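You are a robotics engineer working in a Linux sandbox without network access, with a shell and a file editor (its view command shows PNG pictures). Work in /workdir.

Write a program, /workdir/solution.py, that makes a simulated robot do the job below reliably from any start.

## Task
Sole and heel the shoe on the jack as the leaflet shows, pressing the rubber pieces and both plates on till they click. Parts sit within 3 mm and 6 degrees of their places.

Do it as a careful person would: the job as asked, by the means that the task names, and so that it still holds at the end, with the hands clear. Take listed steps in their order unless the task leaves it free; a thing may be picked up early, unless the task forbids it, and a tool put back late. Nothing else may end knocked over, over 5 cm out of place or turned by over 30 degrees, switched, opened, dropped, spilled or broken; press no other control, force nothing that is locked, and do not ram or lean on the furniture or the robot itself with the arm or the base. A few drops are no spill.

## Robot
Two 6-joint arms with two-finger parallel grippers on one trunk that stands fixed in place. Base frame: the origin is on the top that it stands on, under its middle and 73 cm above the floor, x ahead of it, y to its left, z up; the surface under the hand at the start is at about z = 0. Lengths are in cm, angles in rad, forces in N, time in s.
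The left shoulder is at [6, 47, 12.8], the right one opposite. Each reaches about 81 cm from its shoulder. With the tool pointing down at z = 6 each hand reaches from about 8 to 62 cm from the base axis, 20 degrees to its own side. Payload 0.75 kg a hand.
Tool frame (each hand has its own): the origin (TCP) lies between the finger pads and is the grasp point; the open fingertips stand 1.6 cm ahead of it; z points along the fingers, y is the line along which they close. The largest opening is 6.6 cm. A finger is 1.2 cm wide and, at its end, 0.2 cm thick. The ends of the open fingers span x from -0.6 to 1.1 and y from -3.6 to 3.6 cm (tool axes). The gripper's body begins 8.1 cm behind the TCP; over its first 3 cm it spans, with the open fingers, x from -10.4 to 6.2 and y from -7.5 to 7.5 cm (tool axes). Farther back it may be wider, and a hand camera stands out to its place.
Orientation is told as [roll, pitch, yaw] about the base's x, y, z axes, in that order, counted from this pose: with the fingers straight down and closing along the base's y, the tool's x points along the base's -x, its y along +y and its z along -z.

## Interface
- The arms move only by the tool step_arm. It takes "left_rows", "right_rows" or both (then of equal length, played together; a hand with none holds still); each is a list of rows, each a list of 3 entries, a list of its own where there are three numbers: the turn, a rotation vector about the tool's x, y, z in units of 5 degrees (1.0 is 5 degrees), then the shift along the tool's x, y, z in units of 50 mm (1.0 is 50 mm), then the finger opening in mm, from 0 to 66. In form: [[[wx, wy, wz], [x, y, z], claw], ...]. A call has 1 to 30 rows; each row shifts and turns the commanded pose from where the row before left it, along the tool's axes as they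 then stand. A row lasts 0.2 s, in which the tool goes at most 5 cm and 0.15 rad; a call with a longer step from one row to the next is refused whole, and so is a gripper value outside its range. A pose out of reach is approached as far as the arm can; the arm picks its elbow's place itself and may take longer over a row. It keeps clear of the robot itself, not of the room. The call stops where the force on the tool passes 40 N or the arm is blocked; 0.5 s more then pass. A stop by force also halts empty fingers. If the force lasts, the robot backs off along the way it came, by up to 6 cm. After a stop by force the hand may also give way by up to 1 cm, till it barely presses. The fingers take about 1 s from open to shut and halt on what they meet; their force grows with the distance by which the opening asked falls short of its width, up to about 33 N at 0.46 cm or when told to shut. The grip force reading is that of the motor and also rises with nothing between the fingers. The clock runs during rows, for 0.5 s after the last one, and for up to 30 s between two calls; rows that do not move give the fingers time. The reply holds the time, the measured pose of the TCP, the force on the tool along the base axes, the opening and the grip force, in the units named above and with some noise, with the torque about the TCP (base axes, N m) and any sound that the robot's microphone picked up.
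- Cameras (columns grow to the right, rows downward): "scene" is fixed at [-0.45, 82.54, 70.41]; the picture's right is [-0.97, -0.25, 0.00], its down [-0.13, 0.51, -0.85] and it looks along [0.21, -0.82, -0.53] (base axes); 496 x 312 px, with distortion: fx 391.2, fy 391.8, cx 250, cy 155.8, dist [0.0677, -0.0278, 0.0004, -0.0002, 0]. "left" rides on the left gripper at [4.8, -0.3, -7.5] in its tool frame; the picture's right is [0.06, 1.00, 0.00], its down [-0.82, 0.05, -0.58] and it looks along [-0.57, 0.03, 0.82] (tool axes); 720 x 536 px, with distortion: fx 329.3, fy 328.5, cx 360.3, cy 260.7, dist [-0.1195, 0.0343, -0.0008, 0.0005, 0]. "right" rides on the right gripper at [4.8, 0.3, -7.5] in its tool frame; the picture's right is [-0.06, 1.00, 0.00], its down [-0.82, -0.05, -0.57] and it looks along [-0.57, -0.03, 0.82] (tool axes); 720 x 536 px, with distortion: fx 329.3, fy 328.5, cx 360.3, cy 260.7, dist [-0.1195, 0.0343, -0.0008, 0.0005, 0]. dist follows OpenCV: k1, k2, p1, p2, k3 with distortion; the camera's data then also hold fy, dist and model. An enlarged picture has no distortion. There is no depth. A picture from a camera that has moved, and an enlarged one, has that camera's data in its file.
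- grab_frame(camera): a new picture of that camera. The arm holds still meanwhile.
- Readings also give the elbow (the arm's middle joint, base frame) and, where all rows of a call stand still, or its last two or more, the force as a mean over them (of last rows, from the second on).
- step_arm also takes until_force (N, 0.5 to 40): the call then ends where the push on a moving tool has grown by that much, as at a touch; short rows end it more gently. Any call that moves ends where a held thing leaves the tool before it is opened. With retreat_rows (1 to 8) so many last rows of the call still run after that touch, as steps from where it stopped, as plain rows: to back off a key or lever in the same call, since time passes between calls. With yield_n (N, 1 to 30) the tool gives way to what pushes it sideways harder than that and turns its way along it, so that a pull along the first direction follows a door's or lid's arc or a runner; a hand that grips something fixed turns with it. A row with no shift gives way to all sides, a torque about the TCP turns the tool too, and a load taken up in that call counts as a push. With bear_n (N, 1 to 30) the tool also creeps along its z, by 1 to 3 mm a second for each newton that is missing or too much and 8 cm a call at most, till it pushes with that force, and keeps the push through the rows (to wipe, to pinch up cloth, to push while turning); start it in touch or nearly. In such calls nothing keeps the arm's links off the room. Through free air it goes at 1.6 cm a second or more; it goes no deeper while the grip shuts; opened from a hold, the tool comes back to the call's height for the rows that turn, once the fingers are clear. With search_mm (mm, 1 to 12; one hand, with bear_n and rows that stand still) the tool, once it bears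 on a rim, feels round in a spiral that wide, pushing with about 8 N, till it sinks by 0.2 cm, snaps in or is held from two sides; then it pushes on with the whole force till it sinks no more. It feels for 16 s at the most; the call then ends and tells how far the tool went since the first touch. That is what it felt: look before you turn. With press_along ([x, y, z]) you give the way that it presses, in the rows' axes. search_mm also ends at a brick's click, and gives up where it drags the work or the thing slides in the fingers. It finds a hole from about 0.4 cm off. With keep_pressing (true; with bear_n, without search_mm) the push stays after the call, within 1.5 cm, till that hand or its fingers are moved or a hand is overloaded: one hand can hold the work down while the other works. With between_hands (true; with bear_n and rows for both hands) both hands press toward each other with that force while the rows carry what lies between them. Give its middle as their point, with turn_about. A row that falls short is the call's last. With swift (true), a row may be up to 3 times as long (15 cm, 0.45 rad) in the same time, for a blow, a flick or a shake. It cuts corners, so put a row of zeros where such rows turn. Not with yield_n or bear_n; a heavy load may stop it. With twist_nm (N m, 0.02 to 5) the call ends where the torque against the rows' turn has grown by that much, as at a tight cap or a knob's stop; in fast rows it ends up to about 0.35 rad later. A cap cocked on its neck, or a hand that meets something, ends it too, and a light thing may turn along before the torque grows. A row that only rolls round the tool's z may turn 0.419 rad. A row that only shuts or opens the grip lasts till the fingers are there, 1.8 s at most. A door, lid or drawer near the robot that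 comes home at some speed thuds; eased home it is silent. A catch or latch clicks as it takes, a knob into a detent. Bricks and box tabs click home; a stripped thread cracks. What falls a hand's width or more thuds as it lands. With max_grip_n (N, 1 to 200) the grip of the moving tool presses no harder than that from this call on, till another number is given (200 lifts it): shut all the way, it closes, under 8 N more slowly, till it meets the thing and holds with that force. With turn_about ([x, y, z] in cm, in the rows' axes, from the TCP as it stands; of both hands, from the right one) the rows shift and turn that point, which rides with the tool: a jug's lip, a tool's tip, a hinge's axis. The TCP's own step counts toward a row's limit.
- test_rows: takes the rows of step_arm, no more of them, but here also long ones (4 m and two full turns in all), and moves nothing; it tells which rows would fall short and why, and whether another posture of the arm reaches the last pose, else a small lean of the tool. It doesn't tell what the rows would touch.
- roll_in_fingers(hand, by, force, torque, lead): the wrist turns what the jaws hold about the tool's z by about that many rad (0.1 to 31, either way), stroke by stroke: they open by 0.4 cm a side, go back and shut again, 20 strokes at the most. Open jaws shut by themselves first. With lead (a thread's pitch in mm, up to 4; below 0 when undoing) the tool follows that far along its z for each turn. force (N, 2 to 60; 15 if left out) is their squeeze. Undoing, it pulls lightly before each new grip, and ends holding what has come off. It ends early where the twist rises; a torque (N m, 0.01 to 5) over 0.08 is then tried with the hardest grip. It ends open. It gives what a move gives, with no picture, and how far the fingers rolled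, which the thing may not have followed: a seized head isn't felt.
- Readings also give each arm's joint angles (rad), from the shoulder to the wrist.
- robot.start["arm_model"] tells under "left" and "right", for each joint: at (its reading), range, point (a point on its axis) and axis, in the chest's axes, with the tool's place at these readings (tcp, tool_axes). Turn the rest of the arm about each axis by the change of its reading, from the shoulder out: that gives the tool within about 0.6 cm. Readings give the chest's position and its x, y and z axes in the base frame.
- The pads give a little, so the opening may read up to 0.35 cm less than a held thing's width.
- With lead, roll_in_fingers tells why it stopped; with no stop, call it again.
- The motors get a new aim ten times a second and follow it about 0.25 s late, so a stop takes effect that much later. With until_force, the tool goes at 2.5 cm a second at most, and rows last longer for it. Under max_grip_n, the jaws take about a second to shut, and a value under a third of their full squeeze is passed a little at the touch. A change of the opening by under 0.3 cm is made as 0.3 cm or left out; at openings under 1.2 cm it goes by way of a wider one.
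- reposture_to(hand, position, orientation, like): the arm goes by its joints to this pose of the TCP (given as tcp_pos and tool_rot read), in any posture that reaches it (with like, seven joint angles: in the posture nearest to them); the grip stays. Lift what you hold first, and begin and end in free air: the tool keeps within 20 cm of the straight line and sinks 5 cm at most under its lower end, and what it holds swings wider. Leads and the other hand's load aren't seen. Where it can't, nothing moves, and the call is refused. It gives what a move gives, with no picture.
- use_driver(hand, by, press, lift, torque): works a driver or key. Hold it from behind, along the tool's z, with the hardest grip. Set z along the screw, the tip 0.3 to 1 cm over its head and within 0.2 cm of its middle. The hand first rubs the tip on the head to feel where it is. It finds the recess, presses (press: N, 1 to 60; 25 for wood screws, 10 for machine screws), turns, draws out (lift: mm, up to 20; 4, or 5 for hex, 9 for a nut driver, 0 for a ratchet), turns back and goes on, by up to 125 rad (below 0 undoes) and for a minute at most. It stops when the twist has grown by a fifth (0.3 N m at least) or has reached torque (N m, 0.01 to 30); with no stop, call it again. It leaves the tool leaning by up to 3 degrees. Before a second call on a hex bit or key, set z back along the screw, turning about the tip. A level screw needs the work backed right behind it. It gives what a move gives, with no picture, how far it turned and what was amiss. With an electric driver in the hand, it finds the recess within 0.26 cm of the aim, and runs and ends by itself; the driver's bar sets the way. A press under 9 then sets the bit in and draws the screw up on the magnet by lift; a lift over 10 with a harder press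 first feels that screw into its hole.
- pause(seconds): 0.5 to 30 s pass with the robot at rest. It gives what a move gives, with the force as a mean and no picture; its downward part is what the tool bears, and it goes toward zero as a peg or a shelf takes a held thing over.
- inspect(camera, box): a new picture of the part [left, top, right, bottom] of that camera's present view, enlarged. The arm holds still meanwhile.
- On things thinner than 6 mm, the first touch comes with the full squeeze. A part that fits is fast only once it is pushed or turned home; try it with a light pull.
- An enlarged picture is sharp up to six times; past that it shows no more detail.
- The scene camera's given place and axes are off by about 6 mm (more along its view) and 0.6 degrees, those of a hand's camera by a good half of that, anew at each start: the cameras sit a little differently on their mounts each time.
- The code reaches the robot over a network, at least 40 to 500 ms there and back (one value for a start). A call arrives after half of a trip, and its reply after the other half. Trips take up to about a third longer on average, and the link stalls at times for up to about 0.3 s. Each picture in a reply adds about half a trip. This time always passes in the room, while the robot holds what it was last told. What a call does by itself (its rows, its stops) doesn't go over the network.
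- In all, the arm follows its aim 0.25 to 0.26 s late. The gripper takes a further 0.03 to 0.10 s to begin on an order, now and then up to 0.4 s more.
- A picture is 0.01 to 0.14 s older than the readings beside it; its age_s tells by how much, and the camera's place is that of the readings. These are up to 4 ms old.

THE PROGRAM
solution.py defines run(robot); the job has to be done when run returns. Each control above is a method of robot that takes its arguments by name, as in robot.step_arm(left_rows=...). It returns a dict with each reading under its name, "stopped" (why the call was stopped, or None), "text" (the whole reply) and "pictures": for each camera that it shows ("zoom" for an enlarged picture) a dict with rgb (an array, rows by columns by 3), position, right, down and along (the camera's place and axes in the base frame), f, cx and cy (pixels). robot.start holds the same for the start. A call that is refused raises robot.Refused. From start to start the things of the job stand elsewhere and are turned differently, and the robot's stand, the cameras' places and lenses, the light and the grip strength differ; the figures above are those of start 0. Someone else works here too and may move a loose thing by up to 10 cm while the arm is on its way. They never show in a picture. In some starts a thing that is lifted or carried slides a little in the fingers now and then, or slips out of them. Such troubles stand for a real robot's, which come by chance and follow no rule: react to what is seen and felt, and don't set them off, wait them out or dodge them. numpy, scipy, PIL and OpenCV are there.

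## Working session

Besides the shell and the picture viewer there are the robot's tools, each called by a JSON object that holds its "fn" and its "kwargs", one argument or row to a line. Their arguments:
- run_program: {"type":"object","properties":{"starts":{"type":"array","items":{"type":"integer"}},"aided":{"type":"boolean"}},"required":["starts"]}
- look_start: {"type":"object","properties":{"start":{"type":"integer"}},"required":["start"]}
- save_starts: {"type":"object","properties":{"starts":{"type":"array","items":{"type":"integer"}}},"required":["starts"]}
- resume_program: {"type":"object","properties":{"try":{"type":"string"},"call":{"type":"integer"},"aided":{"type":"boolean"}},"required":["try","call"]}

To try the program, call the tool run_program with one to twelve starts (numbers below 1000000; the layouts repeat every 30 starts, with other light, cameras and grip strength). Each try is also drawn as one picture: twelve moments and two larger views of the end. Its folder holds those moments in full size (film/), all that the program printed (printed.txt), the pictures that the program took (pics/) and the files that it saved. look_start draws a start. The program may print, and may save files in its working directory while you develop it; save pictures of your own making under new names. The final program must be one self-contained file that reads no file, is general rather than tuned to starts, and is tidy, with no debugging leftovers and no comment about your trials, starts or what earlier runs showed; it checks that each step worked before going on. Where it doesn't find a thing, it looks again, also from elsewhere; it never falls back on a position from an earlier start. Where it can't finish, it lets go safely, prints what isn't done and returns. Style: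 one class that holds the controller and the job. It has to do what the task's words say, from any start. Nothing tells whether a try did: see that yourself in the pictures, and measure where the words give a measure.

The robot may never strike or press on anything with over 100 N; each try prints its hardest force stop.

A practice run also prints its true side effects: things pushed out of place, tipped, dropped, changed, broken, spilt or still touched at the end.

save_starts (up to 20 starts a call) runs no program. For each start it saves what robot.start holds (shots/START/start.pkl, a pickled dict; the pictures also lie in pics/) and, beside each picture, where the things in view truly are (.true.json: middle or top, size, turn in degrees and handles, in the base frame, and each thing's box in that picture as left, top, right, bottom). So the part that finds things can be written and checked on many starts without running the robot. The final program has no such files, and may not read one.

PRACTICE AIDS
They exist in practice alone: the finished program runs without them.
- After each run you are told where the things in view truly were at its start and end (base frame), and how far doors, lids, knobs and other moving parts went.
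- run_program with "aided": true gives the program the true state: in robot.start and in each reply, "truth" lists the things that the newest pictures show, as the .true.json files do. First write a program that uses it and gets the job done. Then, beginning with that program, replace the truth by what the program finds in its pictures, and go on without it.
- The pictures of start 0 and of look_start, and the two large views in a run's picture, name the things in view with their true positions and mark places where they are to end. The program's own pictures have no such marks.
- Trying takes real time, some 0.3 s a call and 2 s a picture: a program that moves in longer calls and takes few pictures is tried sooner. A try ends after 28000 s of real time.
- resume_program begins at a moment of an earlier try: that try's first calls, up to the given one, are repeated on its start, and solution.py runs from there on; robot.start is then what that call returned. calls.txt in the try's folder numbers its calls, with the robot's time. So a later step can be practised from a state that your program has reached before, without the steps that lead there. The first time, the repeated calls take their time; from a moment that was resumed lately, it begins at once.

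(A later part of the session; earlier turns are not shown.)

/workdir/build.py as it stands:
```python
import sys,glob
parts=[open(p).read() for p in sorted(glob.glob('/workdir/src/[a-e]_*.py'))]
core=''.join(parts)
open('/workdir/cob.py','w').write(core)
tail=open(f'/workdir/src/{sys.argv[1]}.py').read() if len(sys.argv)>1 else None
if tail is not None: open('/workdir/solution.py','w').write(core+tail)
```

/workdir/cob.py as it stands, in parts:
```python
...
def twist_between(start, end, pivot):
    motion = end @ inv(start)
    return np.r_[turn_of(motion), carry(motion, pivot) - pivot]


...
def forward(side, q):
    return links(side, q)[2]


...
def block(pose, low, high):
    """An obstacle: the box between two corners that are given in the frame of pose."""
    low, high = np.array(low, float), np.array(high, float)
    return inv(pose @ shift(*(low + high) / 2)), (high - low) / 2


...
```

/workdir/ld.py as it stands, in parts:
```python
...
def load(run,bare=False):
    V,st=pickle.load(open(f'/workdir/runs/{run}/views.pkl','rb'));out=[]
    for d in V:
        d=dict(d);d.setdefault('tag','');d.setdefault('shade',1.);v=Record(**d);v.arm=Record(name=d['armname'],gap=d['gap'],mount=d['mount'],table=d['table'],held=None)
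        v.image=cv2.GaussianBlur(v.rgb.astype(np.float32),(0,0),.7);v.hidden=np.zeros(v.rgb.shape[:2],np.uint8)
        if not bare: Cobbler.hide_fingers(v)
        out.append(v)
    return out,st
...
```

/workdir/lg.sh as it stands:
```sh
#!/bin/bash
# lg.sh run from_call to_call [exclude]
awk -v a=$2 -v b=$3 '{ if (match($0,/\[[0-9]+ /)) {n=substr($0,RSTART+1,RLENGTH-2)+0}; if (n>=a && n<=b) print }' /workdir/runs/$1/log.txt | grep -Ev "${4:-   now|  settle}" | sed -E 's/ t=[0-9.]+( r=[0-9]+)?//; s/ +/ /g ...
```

```bash
cd /workdir; grep -E "HALT|CHECKPOINT|readgap|heard" runs/025_start0/log.txt | cut -c1-150;  grep -E "HALT|CHECKPOINT|readgap|heard" runs/025_start1/log.txt | cut -c1-150
```

```text
[7 t=10 r=13]       readgap [-0.001 -0.     0.    -0.004  0.044 -0.056]
[9 t=14 r=19]       readgap [ 0.002  0.002  0.001 -0.001  0.192 -0.014]
[11 t=18 r=23]       readgap [ 0.001  0.     0.    -0.033  0.074 -0.025]
[13 t=22 r=28]       readgap [-0.001 -0.001  0.007  0.159 -0.009 -0.026]
[15 t=27 r=32]       readgap [ 0.003 -0.002  0.002  0.225  0.141  0.001]
[19 t=37 r=41]       readgap [ 0.001 -0.    -0.     0.083 -0.13   0.058]
[23 t=45 r=54]       readgap [-0.001 -0.001  0.001 -0.129 -0.008  0.018]
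[26 t=55 r=64]       readgap [ 0.003 -0.002  0.001 -0.049 -0.141  0.034]
[29 t=65 r=73]       readgap [-0.     0.     0.001  0.052  0.055 -0.086]
[32 t=71 r=82]       readgap [ 0.003 -0.002 -0.001 -0.018 -0.204 -0.006]
[34 t=74 r=85]       readgap [ 0.004 -0.003  0.001 -0.03  -0.216  0.01 ]
[41 t=88 r=103]       readgap [ 0.     0.001  0.001  0.039  0.071 -0.02 ]
[43 t=90 r=124] CHECKPOINT 43 steel shank
[46 t=115 r=146]       readgap [ 0.    -0.003  0.001 -0.054 -0.04   0.016]
[48 t=117 r=149]       readgap [ 0.001 -0.001 -0.    -0.075 -0.001  0.027]
[50 t=120 r=154]       readgap [ 0.001 -0.001  0.001 -0.059 -0.003  0.044]
[56 t=131 r=169]       readgap [ 0.001 -0.003  0.001 -0.113 -0.058  0.044]
[59 t=134 r=176]       readgap [ 0.    -0.002  0.001 -0.071 -0.063  0.031]
[70 t=147 r=194]       readgap [ 0.002 -0.002 -0.    -0.104 -0.038  0.012]
[86 t=168 r=212]       readgap [ 0.001 -0.003  0.001 -0.08  -0.061  0.091]
[86 t=168 r=212] CHECKPOINT 86 cork filler
[88 t=174 r=218]       readgap [ 0.002 -0.002  0.001 -0.1   -0.074 -0.005]
[90 t=175 r=221]       readgap [ 0.001 -0.002  0.001 -0.11  -0.061 -0.005]
[92 t=179 r=226]       readgap [ 0.001 -0.002  0.002 -0.137 -0.085 -0.006]
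[99 t=191 r=238]       readgap [ 0.    -0.002  0.001 -0.113 -0.025 -0.024]
[102 t=194 r=243]       readgap [ 0.    -0.002  0.001 -0.122 -0.04  -0.005]
[116 t=218 r=266]       readgap [-0.001 -0.002  0.002  0.213  0.002 -0.016]
[130 t=241 r=285]       readgap [-0.001 -0.001  0.     0.133 -0.01   0.013]
[130 t=241 r=286] CHECKPOINT 130 leather outsole
[134 t=261 r=305]       readgap [ 0.002 -0.002 -0.    -0.033 -0.154 -0.007]
[136 t=265 r=311]       readgap [ 0.001 -0.002  0.    -0.069 -0.067 -0.012]
[138 t=270 r=318]       readgap [ 0.002 -0.002  0.    -0.072 -0.133  0.029]
[143 t=278 r=324] HALT the fingers missed the leather outsole
[149 t=286 r=336]       readgap [ 0.002 -0.002  0.001 -0.059 -0.187 -0.   ]
[151 t=289 r=339]       readgap [ 0.002 -0.003  0.    -0.061 -0.173  0.01 ]
[169 t=334 r=394]       readgap [ 0.002 -0.002  0.001 -0.024 -0.19   0.013]
[171 t=336 r=398]       readgap [ 0.003 -0.003  0.001 -0.069 -0.179  0.013]
[173 t=339 r=403]       readgap [ 0.003 -0.002 -0.001 -0.028 -0.219 -0.004]
[178 t=350 r=413] HALT the leather outsole has slipped out
[183 t=355 r=418]       readgap [ 0.004 -0.001  0.001 -0.05  -0.139  0.028]
[185 t=361 r=425]       readgap [ 0.005 -0.001 -0.    -0.065 -0.178 -0.104]
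[187 t=363 r=428]       readgap [ 0.    -0.002  0.    -0.044 -0.158  0.011]
[189 t=366 r=432]       readgap [ 0.002 -0.003 -0.001 -0.056 -0.207  0.007]
[196 t=382 r=456]       readgap [ 0.    -0.001  0.     0.091 -0.068  0.02 ]
[199 t=388 r=466]       readgap [ 0.001 -0.    -0.     0.089 -0.046 -0.031]
[202 t=391 r=472]       readgap [ 0.003 -0.001 -0.001  0.072 -0.071 -0.058]
[205 t=396 r=481]       readgap [ 0.001 -0.001  0.     0.103 -0.011  0.015]
[210 t=403 r=491]       readgap [ 0.002 -0.001  0.     0.083 -0.067 -0.033]
[213 t=408 r=501]       readgap [ 0.     0.     0.     0.085 -0.005 -0.026]
[216 t=412 r=513]       readgap [ 0.002 -0.001 -0.     0.119 -0.029 -0.007]
[219 t=417 r=522]       readgap [ 0.002 -0.    -0.002  0.083 -0.048 -0.013]
[222 t=423 r=532]       readgap [ 0.002 -0.     0.001  0.076 -0.03  -0.033]
[224 t=426 r=540]       readgap [ 0.001 -0.002 -0.001  0.096 -0.066 -0.062]
[231 t=436 r=563]       readgap [ 0.001 -0.001 -0.001  0.093 -0.042 -0.011]
[231 t=436 r=563] CHECKPOINT 231 brown heel lift
[234 t=444 r=573]       readgap [-0.001 -0.002  0.     0.155  0.015 -0.045]
[236 t=446 r=577]       readgap [ 0.001 -0.003 -0.     0.157  0.025 -0.055]
[238 t=449 r=583]       readgap [ 0.    -0.003  0.001  0.171  0.022 -0.039]
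[247 t=465 r=609]       readgap [ 0.002 -0.002  0.     0.178  0.037 -0.094]
[250 t=470 r=618]       readgap [-0.    -0.003 -0.     0.181  0.011 -0.05 ]
[258 t=480 r=637]       readgap [-0.    -0.002  0.     0.166  0.055 -0.04 ]
[261 t=482 r=643]       readgap [-0.001 -0.002  0.001  0.166  0.049 -0.022]
[267 t=489 r=658]       readgap [-0.    -0.003  0.     0.203  0.06  -0.006]
[270 t=492 r=663]       readgap [-0.    -0.001 -0.     0.202  0.051 -0.056]
[274 t=496 r=672]       readgap [-0.001 -0.003  0.     0.205 -0.015 -0.045]
[277 t=498 r=678]       readgap [-0.001 -0.003  0.     0.157  0.034 -0.032]
[284 t=507 r=693]       readgap [-0.001 -0.003  0.001  0.154  0.051 -0.013]
[287 t=510 r=700]       readgap [-0.001 -0.003 -0.     0.205  0.013 -0.039]
[290 t=513 r=707]       readgap [-0.    -0.002  0.001  0.176  0.019 -0.032]
[292 t=515 r=712]       readgap [ 0.001 -0.002  0.001  0.191  0.055 -0.019]
[295 t=517 r=718]       readgap [-0.    -0.002 -0.     0.21   0.058 -0.033]
[301 t=524 r=731]       readgap [ 0.    -0.002 -0.001  0.178  0.04  -0.021]
[304 t=527 r=737]       readgap [-0.    -0.001  0.     0.189  0.036 -0.033]
[312 t=537 r=753]       readgap [-0.001 -0.001  0.     0.19   0.033 -0.035]
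[315 t=539 r=758]       readgap [ 0.003 -0.005 -0.001  0.24   0.076 -0.006]
[320 t=545 r=767]       readgap [ 0.    -0.002  0.002  0.182  0.012 -0.032]
[321 t=546 r=770] HALT the brown heel lift did not go onto its pins
[331 t=566 r=794]       readgap [ 0.003 -0.     0.     0.037  0.199 -0.031]
[333 t=567 r=797]       readgap [ 0.002 -0.     0.     0.032  0.203 -0.027]
[335 t=570 r=801]       readgap [ 0.003  0.001  0.001  0.017  0.214 -0.031]
[344 t=585 r=819]       readgap [ 0.003 -0.     0.001  0.065  0.219 -0.018]
[347 t=589 r=826]       readgap [ 0.004 -0.    -0.    -0.021  0.185 -0.033]
[355 t=598 r=841]       readgap [ 0.004 -0.     0.002  0.016  0.203 -0.015]
[358 t=601 r=848]       readgap [ 0.002 -0.    -0.    -0.007  0.168 -0.078]
[366 t=611 r=863]       readgap [ 0.003  0.001  0.     0.013  0.202 -0.012]
[369 t=613 r=869]       readgap [ 0.003 -0.001  0.     0.029  0.202 -0.042]
[374 t=619 r=880]       readgap [ 0.003  0.001  0.001  0.     0.195 -0.024]
[377 t=621 r=886]       readgap [ 0.004  0.001  0.002  0.037  0.212 -0.035]
[380 t=624 r=892]       readgap [ 0.002  0.     0.     0.01   0.169 -0.02 ]
[383 t=627 r=898]       readgap [ 0.002  0.001  0.001  0.004  0.185 -0.037]
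[386 t=630 r=905]       readgap [ 0.004 -0.     0.001  0.014  0.206 -0.04 ]
[394 t=642 r=923]       readgap [ 0.004  0.001  0.     0.012  0.217 -0.046]
[397 t=645 r=931]       readgap [ 0.003  0.001  0.002  0.009  0.2   -0.031]
[401 t=649 r=939]       readgap [ 0.003  0.     0.001  0.006  0.173 -0.011]
[404 t=652 r=945]       readgap [ 0.004  0.001  0.     0.014  0.204 -0.025]
[412 t=662 r=966]       readgap [ 0.003  0.001 -0.002  0.006  0.193 -0.043]
[415 t=664 r=973]       readgap [ 0.002  0.     0.001  0.07   0.167 -0.028]
[421 t=671 r=987]       readgap [ 0.002  0.001 -0.     0.016  0.189 -0.052]
[422 t=673 r=990] HALT the brown heel lift did not go onto its pins
[432 t=688 r=1017]       readgap [ 0.002 -0.     0.001  0.027  0.211 -0.024]
[434 t=690 r=1021]       readgap [ 0.003 -0.     0.001  0.041  0.196 -0.009]
[436 t=692 r=1026]       readgap [ 0.002  0.001  0.002  0.029  0.231 -0.054]
[443 t=705 r=1044]       readgap [ 0.004  0.     0.001  0.031  0.196 -0.024]
[446 t=709 r=1051]       readgap [ 0.004 -0.001  0.002  0.043  0.188 -0.026]
[454 t=718 r=1064]       readgap [ 0.003  0.     0.001  0.016  0.218 -0.043]
[457 t=721 r=1069]       readgap [ 0.004  0.     0.001  0.008  0.186 -0.036]
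[461 t=725 r=1076]       readgap [ 0.003  0.001  0.001 -0.023  0.171 -0.022]
[464 t=728 r=1080]       readgap [ 0.002  0.     0.001  0.01   0.237 -0.046]
[469 t=734 r=1089]       readgap [ 0.003  0.001  0.002  0.005  0.22  -0.03 ]
[475 t=741 r=1104]       readgap [ 0.001  0.001  0.     0.007  0.175 -0.024]
[475 t=741 r=1105] CHECKPOINT 475 tan heel lift
[477 t=746 r=1110]       readgap [ 0.004  0.     0.     0.04   0.241 -0.046]
[479 t=748 r=1113]       readgap [ 0.003  0.001  0.    -0.003  0.197 -0.033]
[481 t=751 r=1117]       readgap [ 0.004  0.001  0.     0.016  0.241 -0.027]
[491 t=767 r=1136]       readgap [ 0.004  0.001  0.001 -0.008  0.214 -0.026]
[494 t=772 r=1147]       readgap [ 0.001  0.002  0.002 -0.01   0.178 -0.123]
[501 t=782 r=1164]       readgap [ 0.002  0.001  0.001  0.     0.206 -0.028]
[504 t=785 r=1170]       readgap [-0.001  0.001  0.    -0.046  0.119 -0.023]
[509 t=791 r=1182]       readgap [ 0.004  0.001  0.001  0.031  0.188 -0.035]
[512 t=793 r=1187]       readgap [ 0.002  0.     0.     0.007  0.18  -0.015]
[515 t=796 r=1195]       readgap [ 0.003  0.001  0.001  0.007  0.202 -0.019]
[521 t=804 r=1212]       readgap [ 0.004  0.     0.001  0.007  0.219 -0.004]
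[521 t=804 r=1213] CHECKPOINT 521 brown heel lift
[523 t=809 r=1220]       readgap [ 0.005 -0.    -0.     0.005  0.202 -0.022]
[525 t=811 r=1223]       readgap [ 0.003  0.001  0.002 -0.005  0.233 -0.02 ]
[527 t=813 r=1227]       readgap [ 0.004  0.     0.001 -0.007  0.187 -0.015]
[535 t=831 r=1251]       readgap [ 0.003  0.     0.001 -0.039  0.227 -0.039]
[538 t=834 r=1259]       readgap [ 0.002 -0.    -0.    -0.002  0.201  0.012]
[540 t=837 r=1266]       readgap [ 0.004  0.002 -0.001  0.008  0.179 -0.004]
[543 t=840 r=1273]       readgap [ 0.002  0.001  0.001  0.014  0.207 -0.02 ]
[548 t=846 r=1285]       readgap [ 0.002  0.     0.     0.005  0.191 -0.055]
[551 t=849 r=1293]       readgap [ 0.001  0.001  0.001  0.008  0.161 -0.186]
[559 t=859 r=1313]       readgap [ 0.002  0.002  0.     0.001  0.193 -0.027]
[562 t=862 r=1319]       readgap [ 0.002  0.     0.002  0.014  0.197 -0.018]
[568 t=869 r=1333]       readgap [ 0.002  0.     0.001  0.006  0.195 -0.042]
[571 t=873 r=1340]       readgap [ 0.002  0.001  0.001  0.027  0.209 -0.04 ]
[574 t=876 r=1347]       readgap [ 0.002  0.001  0.001  0.006  0.226 -0.017]
[577 t=880 r=1355]       readgap [ 0.003  0.002  0.002  0.008  0.207 -0.014]
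[580 t=883 r=1364]       readgap [ 0.003 -0.001  0.001  0.013  0.196 -0.033]
[584 t=887 r=1374]       readgap [ 0.002 -0.     0.001 -0.     0.211 -0.006]
[587 t=891 r=1382]       readgap [ 0.003 -0.     0.001  0.019  0.206 -0.013]
[590 t=894 r=1391]       readgap [ 0.004  0.001 -0.     0.001  0.203 -0.033]
[593 t=897 r=1398]       readgap [ 0.004  0.001  0.001  0.014  0.182 -0.042]
[598 t=904 r=1414]       readgap [ 0.002  0.     0.001 -0.01   0.208  0.009]
[599 t=906 r=1418] HALT the brown heel lift did not go onto its pins
[609 t=930 r=1448]       readgap [ 0.    -0.003 -0.     0.166  0.036 -0.076]
[611 t=932 r=1451]       readgap [-0.    -0.002  0.     0.148  0.035 -0.054]
[613 t=934 r=1455]       readgap [-0.001 -0.002  0.001  0.161  0.059 -0.062]
[625 t=957 r=1484]       readgap [-0.001 -0.003 -0.001  0.211  0.033 -0.044]
[628 t=962 r=1493]       readgap [-0.    -0.003  0.001  0.18   0.023 -0.024]
[630 t=965 r=1500]       readgap [ 0.001 -0.002  0.     0.191  0.023 -0.026]
[633 t=968 r=1507]       readgap [-0.    -0.002  0.     0.18   0.037 -0.023]
[636 t=973 r=1516]       readgap [-0.    -0.002 -0.001  0.19   0.062 -0.03 ]
[639 t=976 r=1523]       readgap [-0.001 -0.001  0.     0.18   0.062 -0.033]
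[641 t=979 r=1531]       readgap [ 0.    -0.002 -0.001  0.171  0.063 -0.009]
[644 t=982 r=1539]       readgap [-0.001 -0.002  0.001  0.188  0.058 -0.053]
[652 t=992 r=1554]       readgap [-0.001 -0.001  0.001  0.184  0.082 -0.04 ]
[655 t=995 r=1562]       readgap [-0.002 -0.002 -0.     0.175  0.045 -0.016]
[658 t=999 r=1569]       readgap [-0.    -0.001  0.     0.182  0.034 -0.051]
[666 t=1009 r=1587]       readgap [ 0.    -0.002 -0.     0.176  0.072 -0.037]
[669 t=1012 r=1593]       readgap [-0.001 -0.003 -0.     0.182  0.045 -0.034]
[673 t=1018 r=1602]       readgap [ 0.001 -0.002  0.002  0.172  0.045 -0.014]
[676 t=1021 r=1608]       readgap [-0.    -0.002  0.     0.185  0.071 -0.039]
[682 t=1029 r=1618]       readgap [-0.001 -0.003 -0.001  0.175  0.051 -0.056]
[688 t=1036 r=1629]       readgap [-0.001 -0.003 -0.002  0.18   0.045 -0.02 ]
[688 t=1036 r=1629] CHECKPOINT 688 tan heel lift
[690 t=1040 r=1634]       readgap [ 0.    -0.002 -0.001  0.159  0.025 -0.041]
[692 t=1042 r=1637]       readgap [-0.    -0.001  0.001  0.184  0.045 -0.045]
[694 t=1045 r=1641]       readgap [ 0.    -0.002 -0.001  0.178  0.048 -0.048]
[703 t=1060 r=1659]       readgap [-0.001 -0.002  0.     0.18   0.046 -0.047]
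[706 t=1064 r=1665]       readgap [-0.001 -0.002  0.001  0.176  0.044 -0.049]
[709 t=1067 r=1672]       readgap [-0.001 -0.001  0.001  0.182  0.058 -0.029]
[712 t=1070 r=1678]       readgap [-0.    -0.002 -0.001  0.179  0.053 -0.036]
[715 t=1074 r=1685]       readgap [-0.    -0.003 -0.     0.183  0.039 -0.023]
[718 t=1077 r=1691]       readgap [ 0.001 -0.002 -0.001  0.204  0.05  -0.043]
[721 t=1080 r=1698]       readgap [ 0.    -0.001  0.001  0.173  0.044 -0.06 ]
[724 t=1083 r=1705]       readgap [ 0.    -0.001 -0.     0.173  0.046 -0.035]
[732 t=1093 r=1719]       readgap [-0.001 -0.002  0.001  0.181  0.034 -0.005]
[735 t=1096 r=1726]       readgap [-0.    -0.002 -0.001  0.159  0.048 -0.03 ]
[738 t=1100 r=1733]       readgap [-0.001 -0.002 -0.     0.181  0.029 -0.028]
[743 t=1105 r=1748]       readgap [ 0.001 -0.003  0.     0.205  0.07  -0.02 ]
[746 t=1108 r=1756]       readgap [-0.001 -0.002  0.001  0.17   0.031 -0.048]
[751 t=1114 r=1770]       readgap [-0.001 -0.002 -0.     0.192  0.043 -0.025]
[754 t=1118 r=1779]       readgap [ 0.001 -0.003  0.001  0.17   0.029 -0.055]
[757 t=1121 r=1789]       readgap [ 0.001 -0.002  0.001  0.19   0.061 -0.047]
[763 t=1126 r=1805]       readgap [ 0.001 -0.002 -0.002  0.248  0.014  0.068]
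[763 t=1126 r=1805] CHECKPOINT 763 rubber heel piece
[766 t=1155 r=1853]       readgap [ 0.002 -0.001  0.001  0.007  0.126 -0.097]
[768 t=1157 r=1858]       readgap [ 0.003 -0.    -0.     0.04   0.158 -0.075]
[770 t=1166 r=1873]       readgap [ 0.003  0.    -0.     0.042  0.128 -0.07 ]
[779 t=1178 r=1886] HALT the fingers missed the rubber heel piece
[785 t=1212 r=1938]       readgap [-0.001 -0.002  0.003  0.151  0.012  0.011]
[787 t=1214 r=1942]       readgap [-0.    -0.002  0.002  0.14   0.004  0.032]
[789 t=1240 r=1991]       readgap [-0.001 -0.003  0.001  0.155 -0.009 -0.016]
[798 t=1254 r=2007] HALT the fingers missed the rubber heel piece
[804 t=1268 r=2029]       readgap [ 0.002 -0.001  0.001  0.01   0.179 -0.068]
[806 t=1270 r=2033]       readgap [ 0.004 -0.     0.001  0.025  0.172 -0.091]
[808 t=1275 r=2044]       readgap [ 0.003 -0.001  0.002  0.012  0.135 -0.067]
[817 t=1289 r=2059] HALT the fingers missed the rubber heel piece
[823 t=1304 r=2081]       readgap [-0.    -0.003  0.002  0.151  0.001 -0.029]
[825 t=1306 r=2087]       readgap [-0.    -0.003  0.001  0.172 -0.024 -0.006]
[827 t=1312 r=2098]       readgap [-0.001 -0.002  0.001  0.159 -0.041 -0.036]
[836 t=1325 r=2113] HALT the fingers missed the rubber heel piece
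[842 t=1341 r=2134]       readgap [ 0.002 -0.     0.001  0.006  0.194 -0.051]
[844 t=1343 r=2138]       readgap [ 0.004 -0.     0.002  0.015  0.137 -0.09 ]
[846 t=1348 r=2148]       readgap [ 0.002  0.     0.001  0.032  0.154 -0.07 ]
[855 t=1362 r=2162] HALT the fingers missed the rubber heel piece
    self.say("HALT", why)
[15 t=31 r=31]       readgap [ 0.001 -0.001 -0.001  0.131  0.028  0.04 ]
[19 t=40 r=41]       readgap [-0.003  0.001  0.    -0.066 -0.103 -0.022]
[21 t=44 r=47]       readgap [-0.002 -0.    -0.001  0.084 -0.202 -0.038]
[24 t=54 r=58]       readgap [-0.001 -0.002 -0.001 -0.081 -0.002  0.038]
[28 t=63 r=70]       readgap [-0.002  0.003  0.    -0.033  0.107 -0.036]
[31 t=72 r=81]       readgap [-0.004  0.001 -0.    -0.124  0.049  0.001]
[37 t=87 r=99]       readgap [-0.003  0.001  0.    -0.15   0.038  0.008]
[39 t=90 r=103]       readgap [-0.005  0.001  0.001 -0.119  0.039 -0.008]
[48 t=106 r=124]       readgap [-0.    -0.    -0.    -0.054 -0.066  0.019]
[48 t=106 r=142] CHECKPOINT 48 steel shank
[61 t=146 r=186]       readgap [-0.004  0.004  0.    -0.061  0.064  0.037]
[64 t=150 r=192]       readgap [-0.001  0.003 -0.    -0.045  0.069 -0.021]
[77 t=166 r=210]       readgap [-0.001  0.002  0.    -0.035  0.111 -0.004]
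[96 t=192 r=231]       readgap [-0.002  0.001  0.002 -0.054  0.095 -0.001]
[96 t=192 r=231] CHECKPOINT 96 cork filler
[98 t=198 r=237]       readgap [-0.001  0.003  0.001 -0.035  0.069 -0.018]
[100 t=200 r=240]       readgap [-0.002  0.004 -0.001 -0.074  0.098 -0.021]
[102 t=203 r=245]       readgap [-0.003  0.002 -0.    -0.073  0.091 -0.011]
[110 t=217 r=258] HALT the cork filler has slipped out
[118 t=232 r=271]       readgap [ 0.002 -0.002 -0.    -0.002  0.073  0.038]
[120 t=239 r=280]       readgap [-0.     0.     0.001 -0.056 -0.14  -0.016]
[122 t=241 r=283]       readgap [-0.002  0.002  0.    -0.027 -0.08   0.03 ]
[124 t=244 r=288]       readgap [-0.002  0.     0.001 -0.042 -0.106 -0.032]
[131 t=254 r=301]       readgap [-0.002  0.001  0.001 -0.042 -0.148 -0.067]
[134 t=258 r=309]       readgap [-0.002  0.001  0.    -0.047 -0.139 -0.061]
[140 t=265 r=318]       readgap [-0.003  0.     0.    -0.083 -0.132 -0.031]
[168 t=306 r=361]       readgap [-0.003  0.001 -0.    -0.087 -0.109 -0.025]
[168 t=306 r=361] CHECKPOINT 168 leather outsole
[172 t=319 r=371]       readgap [-0.002 -0.002  0.001 -0.096 -0.012  0.031]
[174 t=321 r=374]       readgap [-0.    -0.002  0.    -0.077  0.041  0.015]
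[176 t=324 r=378]       readgap [-0.001 -0.003  0.002 -0.08  -0.004  0.002]
[183 t=336 r=392]       readgap [-0.005 -0.     0.001 -0.091 -0.043  0.055]
[183 t=336 r=395] HALT the leather outsole cannot be made out in the fingers
[195 t=359 r=420]       readgap [-0.002 -0.001  0.001 -0.062  0.01  -0.016]
[197 t=361 r=423]       readgap [-0.002 -0.002  0.001 -0.1    0.006  0.013]
[199 t=363 r=427]       readgap [-0.002 -0.002  0.001 -0.085 -0.013  0.034]
[207 t=377 r=444]       readgap [-0.002 -0.001  0.002 -0.09  -0.013  0.029]
[207 t=377 r=446] HALT the leather outsole cannot be made out in the fingers
[219 t=400 r=472]       readgap [-0.001 -0.001  0.006 -0.094  0.015 -0.022]
[221 t=402 r=476]       readgap [-0.001 -0.002  0.002 -0.091  0.017  0.042]
[223 t=405 r=480]       readgap [-0.001 -0.002  0.002 -0.11   0.028  0.026]
[231 t=418 r=495]       readgap [-0.003 -0.001  0.002 -0.101  0.001  0.028]
[234 t=424 r=506]       readgap [-0.001 -0.001  0.002 -0.09  -0.013  0.027]
[242 t=433 r=522]       readgap [-0.001 -0.002  0.002 -0.079 -0.012  0.045]
[244 t=436 r=528]       readgap [-0.004 -0.003  0.001 -0.087  0.005  0.003]
[251 t=443 r=539]       readgap [-0.002 -0.002  0.001 -0.074 -0.015  0.079]
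[251 t=443 r=540] CHECKPOINT 251 brown heel lift
[254 t=454 r=554]       readgap [-0.     0.001 -0.001  0.118 -0.055  0.008]
[256 t=456 r=558]       readgap [-0.002 -0.002 -0.001  0.182 -0.074  0.001]
[258 t=458 r=563]       readgap [-0.002 -0.002 -0.002  0.171 -0.023  0.039]
[267 t=473 r=587]       readgap [-0.001 -0.002 -0.001  0.151 -0.017  0.036]
[270 t=476 r=594]       readgap [-0.002 -0.001 -0.     0.152 -0.018  0.027]
[278 t=487 r=616]       readgap [-0.001  0.    -0.001  0.124  0.003  0.02 ]
[281 t=489 r=621]       readgap [-0.002 -0.001  0.     0.141 -0.045 -0.007]
[285 t=494 r=630]       readgap [-0.002 -0.002 -0.001  0.129 -0.032  0.027]
[288 t=496 r=636]       readgap [-0.    -0.003 -0.001  0.163 -0.031  0.018]
[296 t=506 r=655]       readgap [-0.002 -0.002 -0.001  0.159 -0.064  0.004]
[299 t=508 r=660]       readgap [-0.    -0.002 -0.     0.158 -0.036  0.02 ]
[304 t=515 r=673]       readgap [-0.002 -0.002 -0.001  0.126 -0.032  0.042]
[307 t=518 r=679]       readgap [-0.002 -0.002 -0.001  0.121 -0.022  0.032]
[310 t=522 r=687]       readgap [-0.001 -0.001 -0.     0.135 -0.048  0.022]
[312 t=524 r=692]       readgap [-0.002 -0.002 -0.001  0.13  -0.037  0.01 ]
[318 t=530 r=705]       readgap [-0.001 -0.002  0.001  0.139 -0.03   0.043]
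[318 t=530 r=706] CHECKPOINT 318 tan heel lift
[320 t=535 r=712]       readgap [-0.001 -0.003 -0.002  0.177 -0.084 -0.038]
[322 t=536 r=715]       readgap [-0.002 -0.002 -0.002  0.148 -0.054  0.014]
[324 t=538 r=719]       readgap [-0.004 -0.002  0.001  0.101 -0.043 -0.009]
[333 t=551 r=733] HALT the fingers missed the tan heel lift
[339 t=558 r=743]       readgap [-0.002 -0.001  0.     0.161 -0.073  0.023]
[341 t=560 r=745]       readgap [-0.002 -0.002 -0.     0.149 -0.087 -0.001]
[343 t=562 r=750]       readgap [-0.003 -0.003 -0.001  0.155 -0.079  0.008]
[352 t=575 r=761] HALT the fingers missed the tan heel lift
[358 t=587 r=774]       readgap [-0.002  0.001  0.001 -0.054 -0.056 -0.048]
[360 t=589 r=777]       readgap [-0.001 -0.     0.002 -0.058 -0.062 -0.022]
[362 t=591 r=782]       readgap [-0.001  0.002 -0.002 -0.073 -0.071 -0.031]
[371 t=605 r=796] HALT the fingers missed the tan heel lift
[375 t=608 r=800]       readgap [-0.003 -0.001  0.002 -0.085 -0.065 -0.021]
[377 t=610 r=803]       readgap [ 0.    -0.001  0.001 -0.016 -0.053 -0.03 ]
[379 t=612 r=808]       readgap [-0.002  0.001  0.    -0.039 -0.063 -0.032]
[388 t=626 r=820] HALT the fingers missed the tan heel lift
[392 t=635 r=831]       readgap [-0.002 -0.001 -0.001  0.165 -0.073 -0.006]
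[394 t=637 r=835]       readgap [-0.003 -0.001 -0.     0.132 -0.041  0.006]
[396 t=639 r=838]       readgap [-0.002 -0.002 -0.     0.166 -0.061  0.032]
[405 t=652 r=851] HALT the fingers missed the tan heel lift
    self.say("HALT", why)
```

```bash
cd /workdir
cat > t7.py <<'E'
from ld import *
import re
for run in ('025_start0','025_start1'):
    V,st=load(run,True);by={v.call:v for v in V}
    G={}
    for l in open(f'runs/{run}/log.txt'):
        if 'readgap' in l:
            G[int(l[1:].split()[0])]=np.array(l.split('readgap')[1].strip(' []\n').split(),float)
    for nm,side in (('left',-1),('right',1)):
        R=[];Y=[];Z=[]
        for c,g in G.items():
            v=by[c]
            if v.armname!=nm: continue
            r=v.read[:3,:3];lever=r@np.array([4.8,0,-7.5])
            K=np.cross(np.eye(3),lever)   # rows e_i x lever
            R.append(np.block([[np.eye(3),r,np.zeros((3,6))],[-K.T,np.zeros((3,3)),np.eye(3),r]]));Y.append(g)
            f=forward(side,v.q);Z.append(twist_between(f,v.read,f[:3,3])-g)
        w=np.array([50,50,50,3,3,3.]);A=np.vstack([x*w[:,None] for x in R]);y=np.concatenate([x*w for x in Y])
        p=np.linalg.lstsq(A,y,rcond=None)[0];res=np.array([g-x@p for x,g in zip(R,Y)])
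        print(run,nm,len(Y),'p',p*np.r_[[1000]*6,[1]*6]);print('   res std',res.std(0),'mad',np.median(np.abs(res),0)*1.48,'max',np.abs(res).max(0));print('   fk-vs-tcp',np.mean(Z,0),np.std(Z,0))
E
python t7.py; cat > src/x_probe.py <<'E'

def run(robot):
    r=robot.inspect(camera='left',box=[0,0,720,536]);print(list(r),r['text'])
    r=robot.grab_frame(camera='left');print(list(r),r['text'])
    for k in range(6):
        r=robot.pause(seconds=.5);print(r['left_tcp_pos'],r['left_tool_rot'],r['left_joint angles'],robot.inspect(camera='left',box=[0,0,720,536])['pictures']['zoom']['position'])
    print(list(r),r['text'])
E
python build.py x_probe
```

```text
025_start0 left 40 p [ 1.383 -1.442  0.231  1.099  0.324 -0.042 -0.019 -0.093 -0.067  0.001  0.098 -0.079]
   res std [0.001 0.001 0.001 0.017 0.027 0.028] mad [0.001 0.001 0.001 0.018 0.019 0.022] max [0.003 0.001 0.002 0.035 0.109 0.1  ]
   fk-vs-tcp [ 0.     0.001  0.001 -0.    -0.001 -0.008] [0.001 0.001 0.001 0.035 0.022 0.031]
025_start0 right 149 p [ 1.364 -0.959  1.108  1.38   1.488  0.504  0.085  0.088  0.046  0.082 -0.09   0.082]
   res std [0.001 0.001 0.001 0.018 0.019 0.024] mad [0.001 0.001 0.001 0.012 0.019 0.015] max [0.004 0.003 0.006 0.067 0.077 0.161]
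   fk-vs-tcp [ 0.     0.    -0.001  0.001  0.002 -0.002] [0.001 0.001 0.001 0.03  0.023 0.034]
025_start1 left 28 p [-2.033  0.545  0.715 -2.346 -0.138 -0.305 -0.071  0.046 -0.053 -0.042 -0.021 -0.061]
   res std [0.001 0.001 0.001 0.013 0.019 0.022] mad [0.001 0.001 0.001 0.015 0.018 0.015] max [0.003 0.002 0.004 0.021 0.05  0.055]
   fk-vs-tcp [-0.    -0.     0.001  0.005 -0.011 -0.004] [0.001 0.001 0.001 0.025 0.026 0.023]
025_start1 right 43 p [-1.636 -0.031 -1.316 -1.131  0.254 -1.481  0.037 -0.087  0.065  0.042  0.101  0.077]
   res std [0.001 0.001 0.001 0.02  0.022 0.02 ] mad [0.001 0.001 0.001 0.021 0.02  0.02 ] max [0.002 0.003 0.003 0.054 0.065 0.053]
   fk-vs-tcp [-0.     0.    -0.001 -0.    -0.003 -0.007] [0.001 0.001 0.001 0.025 0.017 0.029]
```

{"fn": "run_program", "kwargs": {
  "starts": [0]
}}

```text
start 0: the program ran to its end; ended at 10 s after 14 calls; force stops 0; side effects: none; picture: runs/026_start0/film.png
truly, at the start (base frame, cm): steel shank middle [40.0, 4.9, 0.3], turned -137.0 degrees; cork filler middle [28.2, 26.1, 2.0], turned -73.0 degrees; leather outsole middle [12.9, 15.5, 1.2], turned 155.0 degrees; brown heel lift middle [25.0, -25.0, 2.1], turned -101.0 degrees; tan heel lift middle [34.2, -26.8, 2.1], turned -101.0 degrees; brown heel lift middle [32.4, -35.8, 2.1], turned -101.0 degrees; tan heel lift middle [23.2, -34.0, 2.1], turned -101.0 degrees; rubber heel piece middle [21.4, -43.0, 2.1], turned -101.0 degrees; brass heel plate middle [31.1, -42.3, 1.8], turned -101.0 degrees; steel toe plate middle [30.1, -47.9, 2.0], turned -101.0 degrees; rubber grip pad middle [30.9, 17.3, 1.8], turned -73.0 degrees; lasted shoe middle [27.5, -6.0, 10.3], turned -90.0 degrees; heel parts board middle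 [27.7, -35.1, 0.9], turned -101.0 degrees; leaflet middle [57.0, -24.6, 13.3], turned -93.0 degrees; sole parts board middle [22.0, 25.8, 1.8], turned -73.0 degrees
truly, at the end (base frame, cm): steel shank middle [40.0, 4.9, 0.3], turned -137.0 degrees; cork filler middle [28.2, 26.1, 2.0], turned -73.0 degrees; leather outsole middle [12.9, 15.5, 1.2], turned 155.0 degrees; brown heel lift middle [25.0, -25.0, 2.1], turned -101.0 degrees; tan heel lift middle [34.2, -26.8, 2.1], turned -101.0 degrees; brown heel lift middle [32.4, -35.8, 2.1], turned -101.0 degrees; tan heel lift middle [23.2, -34.0, 2.1], turned -101.0 degrees; rubber heel piece middle [21.4, -43.0, 2.1], turned -101.0 degrees; brass heel plate middle [31.1, -42.3, 1.8], turned -101.0 degrees; steel toe plate middle [30.1, -47.9, 2.0], turned -101.0 degrees; rubber grip pad middle [30.9, 17.3, 1.8], turned -73.0 degrees; lasted shoe middle [27.5, -6.0, 10.3], turned -90.0 degrees; heel parts board middle [27.7, -35.1, 0.9], turned -101.0 degrees; leaflet middle [57.0, -24.6, 13.3], turned -93.0 degrees; sole parts board middle [22.0, 25.8, 1.8], turned -73.0 degrees
['stopped', 'text', '0.90 times; it has an f, cx and cy of its own', 'pictures'] 0.90 times; it has an f, cx and cy of its own
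['stopped', 'text', 'taken', 'pictures'] taken
[30.02, 47.0, 32.57] [0.003, 0.008, -0.005] [0.002, -0.337, 0.0, 1.587, -0.003, 1.901, -0.005] [25.28 46.61 39.97]
[30.02, 46.99, 32.57] [0.003, 0.008, -0.005] [0.003, -0.337, 0.0, 1.587, -0.003, 1.901, -0.005] [25.28 46.61 39.98]
[30.01, 46.99, 32.58] [0.003, 0.008, -0.005] [0.003, -0.335, 0.0, 1.587, -0.003, 1.901, -0.005] [25.27 46.6  39.98]
[30.01, 46.98, 32.58] [0.003, 0.008, -0.005] [0.003, -0.335, 0.0, 1.587, -0.003, 1.901, -0.005] [25.27 46.6  39.98]
[30.01, 46.98, 32.58] [0.003, 0.008, -0.005] [0.003, -0.335, 0.0, 1.587, -0.003, 1.902, -0.003] [25.27 46.6  39.98]
[30.01, 46.98, 32.58] [0.003, 0.01, -0.005] [0.003, -0.335, 0.0, 1.587, -0.003, 1.902, -0.003] [25.27 46.59 39.99]
['stopped', 'text', 'time', 'left_tcp_pos', 'left_tool_rot', 'left_wrist_force', 'left_mean force', 'left_ft_torque', 'left_opening', 'left_grasp_force', 'left_joint angles', 'left_elbow', 'right_tcp_pos', 'right_tool_rot', 'right_wrist_force', 'right_mean force', 'right_ft_torque', 'right_opening', 'right_grasp_force', 'right_joint angles', 'right_elbow', 'chest position', 'chest axes', 'pictures'] time: 9.2
left_tcp_pos: [30.01, 46.98, 32.58]
left_tool_rot: [0.003, 0.01, -0.005]
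left_wrist_force: [-0.8, 1.9, -0.6]
left_mean force: [-0.5, 0.57, -1.01]
left_ft_torque: [-0.07, -0.14, -0.02]
left_opening: 6.6
left_grasp_force: 0.0
left_joint angles: [0.003, -0.335, 0.0, 1.587, -0.003, 1.902, -0.003]
left_elbow: [1.7, 47.03, 43.12]
right_tcp_pos: [27.25, -22.7, 31.84]
right_tool_rot: [-0.009, 0.007, 0.002]
right_wrist_force: [-0.8, -0.5, -1.2]
right_mean force: [-1.13, -0.76, -1.69]
right_ft_torque: [0.09, -0.11, -0.04]
right_opening: 6.6
right_grasp_force: 0.0
right_joint angles: [0.853, -0.073, 0.0, 1.351, 0.0, 1.874, 0.85]
right_elbow: [8.51, -44.2, 43.2]
chest position: [-0.01, -0.01, 12.79]
chest axes: [[1.0, 0.0, 0.0], [0.0, 1.0, 0.0], [0.0, 0.0, 1.0]]
```

```bash
cd /workdir && X="route|readgap|examine"; ./lg.sh 025_start0 770 798 "$X" | head -42; echo; ./lg.sh 025_start1 324 352 "$X" | head -40
```

```text
[770] settle [-.003 .008 .003 -.294 -.331 -2.432] [-1. 1. 1. -1. -1. 1.]
 [771] step_arm ["right hand out of reach, approached as far as the arm can: row 1 (row 1: the arm would meet the robot's body; short by .3 cm and .017 rad)"]
[771] settle [-.003 .008 .004 -.275 -.292 -2.382] [-1. 1. 1. -1. -1. 1.]
[772] settle [-.003 .008 .006 -.264 -.244 -2.332] [-1. 1. 1. -1. -1. 1.]
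[773] settle [-.003 .007 .004 -.292 -.2 -2.312] [-1. 1. 1. -1. -1. 1.]
[774] settle [-.004 .005 .002 -.259 -.128 -2.314] [-1. 1. 1. -1. -1. 1.]
[775] settle [-.004 .004 . -.27 -.138 -2.306] [-1. 1. 1. -1. -1. 1.]
[776] settle [-.006 .004 -.003 -.278 -.148 -2.286] [-1. 1. 1. -1. -1. 1.]
[777] settle [-.007 .003 .001 -.266 -.104 -2.277] [-1. 1. 1. -1. -1. 1.]
[778] settle [-.005 .003 -.004 -.292 -.09 -2.255] [-1. 1. 1. -1. -1. 1.]
 [779] step_arm ["right hand out of reach, approached as far as the arm can: row 6 (row 6: the arm would meet the robot's body; short by .3 cm and .017 rad)"]
[779] lower [-.001 -.011 .003 -.426 -.197 -2.771] [ 1.3 -.9 5. ]
[779] at part [-.001 -.011 .003 .038 2.107 -2.772] [ 1.3 -.9 5. ]
[779] gripped 6.58 6.164 [ . -. . . . -.] [ 1.3 -.9 5. ]
[779] HALT the fingers missed the rubber heel piece
[783] plan rubber heel piece right cost 1.64 tilt 14 [.756 . .269] w 6.16 ('via', array([17., 4., .]), False)
[789] settle [ .001 -.01 -. -.308 -.315 -3.435] [-1. -1. 1. -1. -1. -1.]
[790] settle [ .001 -.01 -. -.1 -.161 -3.491] [-1. 1. 1. -1. -1. 1.]
[791] settle [ .002 -.004 -.003 -.053 -.112 -3.576] [-1. 1. 1. -1. -1. 1.]
[792] settle [ .002 -.004 -. -.018 -.074 -3.565] [-1. 1. 1. -1. -1. 1.]
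[793] settle [ .005 -.002 .003 -.029 .044 -3.54 ] [-1. 1. 1. -1. -1. 1.]
[794] settle [-. -.006 .007 .043 .028 -3.516] [-1. 1. 1. -1. -1. 1.]
[795] settle [-.004 -.007 .001 .021 -.072 -3.488] [-1. 1. 1. -1. -1. 1.]
[796] settle [-.003 -.004 .004 -.024 -.029 -3.476] [-1. 1. 1. -1. -1. 1.]
[797] settle [-.003 -.004 .004 -.025 -.014 -3.466] [-1. 1. 1. -1. -1. 1.]
[798] lower [ .003 -.009 -.004 -.331 -.15 -2.83 ] [.1 .4 6.2]
[798] at part [ .003 -.009 -.004 .133 2.154 -2.832] [.1 .4 6.2]
[798] gripped 6.58 6.164 [-. . . . -. .] [.1 .4 6.2]
[798] HALT the fingers missed the rubber heel piece

[324] settle [-.021 .02 -.003 .184 .17 -2.68 ] [ 1. 1. 1. 1. -1. -1.]
[325] settle [-.016 .016 .015 .507 .456 -2.578] [ 1. 1. 1. 1. -1. -1.]
[326] settle [-.01 .022 .015 .732 .618 -2.618] [ 1. 1. 1. 1. -1. -1.]
[327] settle [-.011 .033 .021 .763 .704 -2.779] [ 1. 1. 1. 1. -1. -1.]
[328] settle [-.015 .041 .019 .935 .576 -3.043] [ 1. 1. 1. 1. -1. -1.]
[329] settle [-.016 .049 .026 .891 .586 -3.091] [ 1. 1. 1. 1. -1. -1.]
[330] settle [-.008 .053 .025 1.044 .573 -3.05 ] [ 1. 1. 1. 1. -1. -1.]
[331] settle [-.005 .062 .034 .941 .627 -3.083] [ 1. 1. 1. 1. -1. -1.]
[332] settle [ .001 .066 .038 .899 .708 -2.993] [ 1. 1. 1. 1. -1. -1.]
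 [333] step_arm ["right hand out of reach, approached as far as the arm can: row 4 (row 4: the arm would meet the robot's body; short by .6 cm and .017 rad)"]
[333] lower [-.011 .055 .017 .809 .757 -3.595] [-1.7 -.1 6.1]
[333] at part [-.011 .055 .017 1.448 3.018 -3.626] [-1.7 -.1 6.1]
[333] gripped 6.6 6.164 [ . . . . . -.] [-1.7 -.1 6.1]
[333] HALT the fingers missed the tan heel lift
[337] plan tan heel lift right cost 1.08 tilt 34 [.754 .002 .382] w 6.13 
[343] settle [-.004 .028 .033 1.435 1.386 -3.549] [ 1. 1. 1. 1. -1. -1.]
[344] settle [-.015 .09 .068 1.413 1.722 -5.275] [ 1. 1. 1. 1. -1. -1.]
 [345] step_arm ["right hand out of reach, approached as far as the arm can: row 1 (row 1: the arm would meet the robot's body; short by .9 cm and .052 rad)"]
[345] settle [-.015 .099 .076 1.422 1.825 -5.392] [ 1. 1. 1. 1. -1. -1.]
 [346] step_arm ["right hand out of reach, approached as far as the arm can: row 1 (row 1: the arm would meet the robot's body; short by .3 cm and .017 rad)"]
[346] settle [-.014 .1 .074 1.445 1.835 -5.388] [ 1. 1. 1. 1. -1. -1.]
[347] settle [-.019 .106 .063 1.444 1.752 -5.472] [ 1. 1. 1. 1. -1. -1.]
[348] settle [-.015 .106 .055 1.767 1.609 -5.411] [ 1. 1. 1. 1. -1. -1.]
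[349] settle [-.018 .112 .062 1.591 1.635 -5.468] [ 1. 1. 1. 1. -1. -1.]
[350] settle [-.016 .114 .054 1.618 1.639 -5.457] [ 1. 1. 1. 1. -1. -1.]
[351] settle [-.013 .114 .051 1.654 1.686 -5.414] [ 1. 1. 1. 1. -1. -1.]
[352] lower [ . -.004 -.03 .996 .104 -3.278] [-3.2 -.3 5.5]
[352] at part [ . -.004 -.03 1.461 1.739 -3.313] [-3.2 -.3 5.5]
[352] gripped 6.6 6.132 [ . -. -. . . .] [-3.2 -.3 5.5]
[352] HALT the fingers missed the tan heel lift
```

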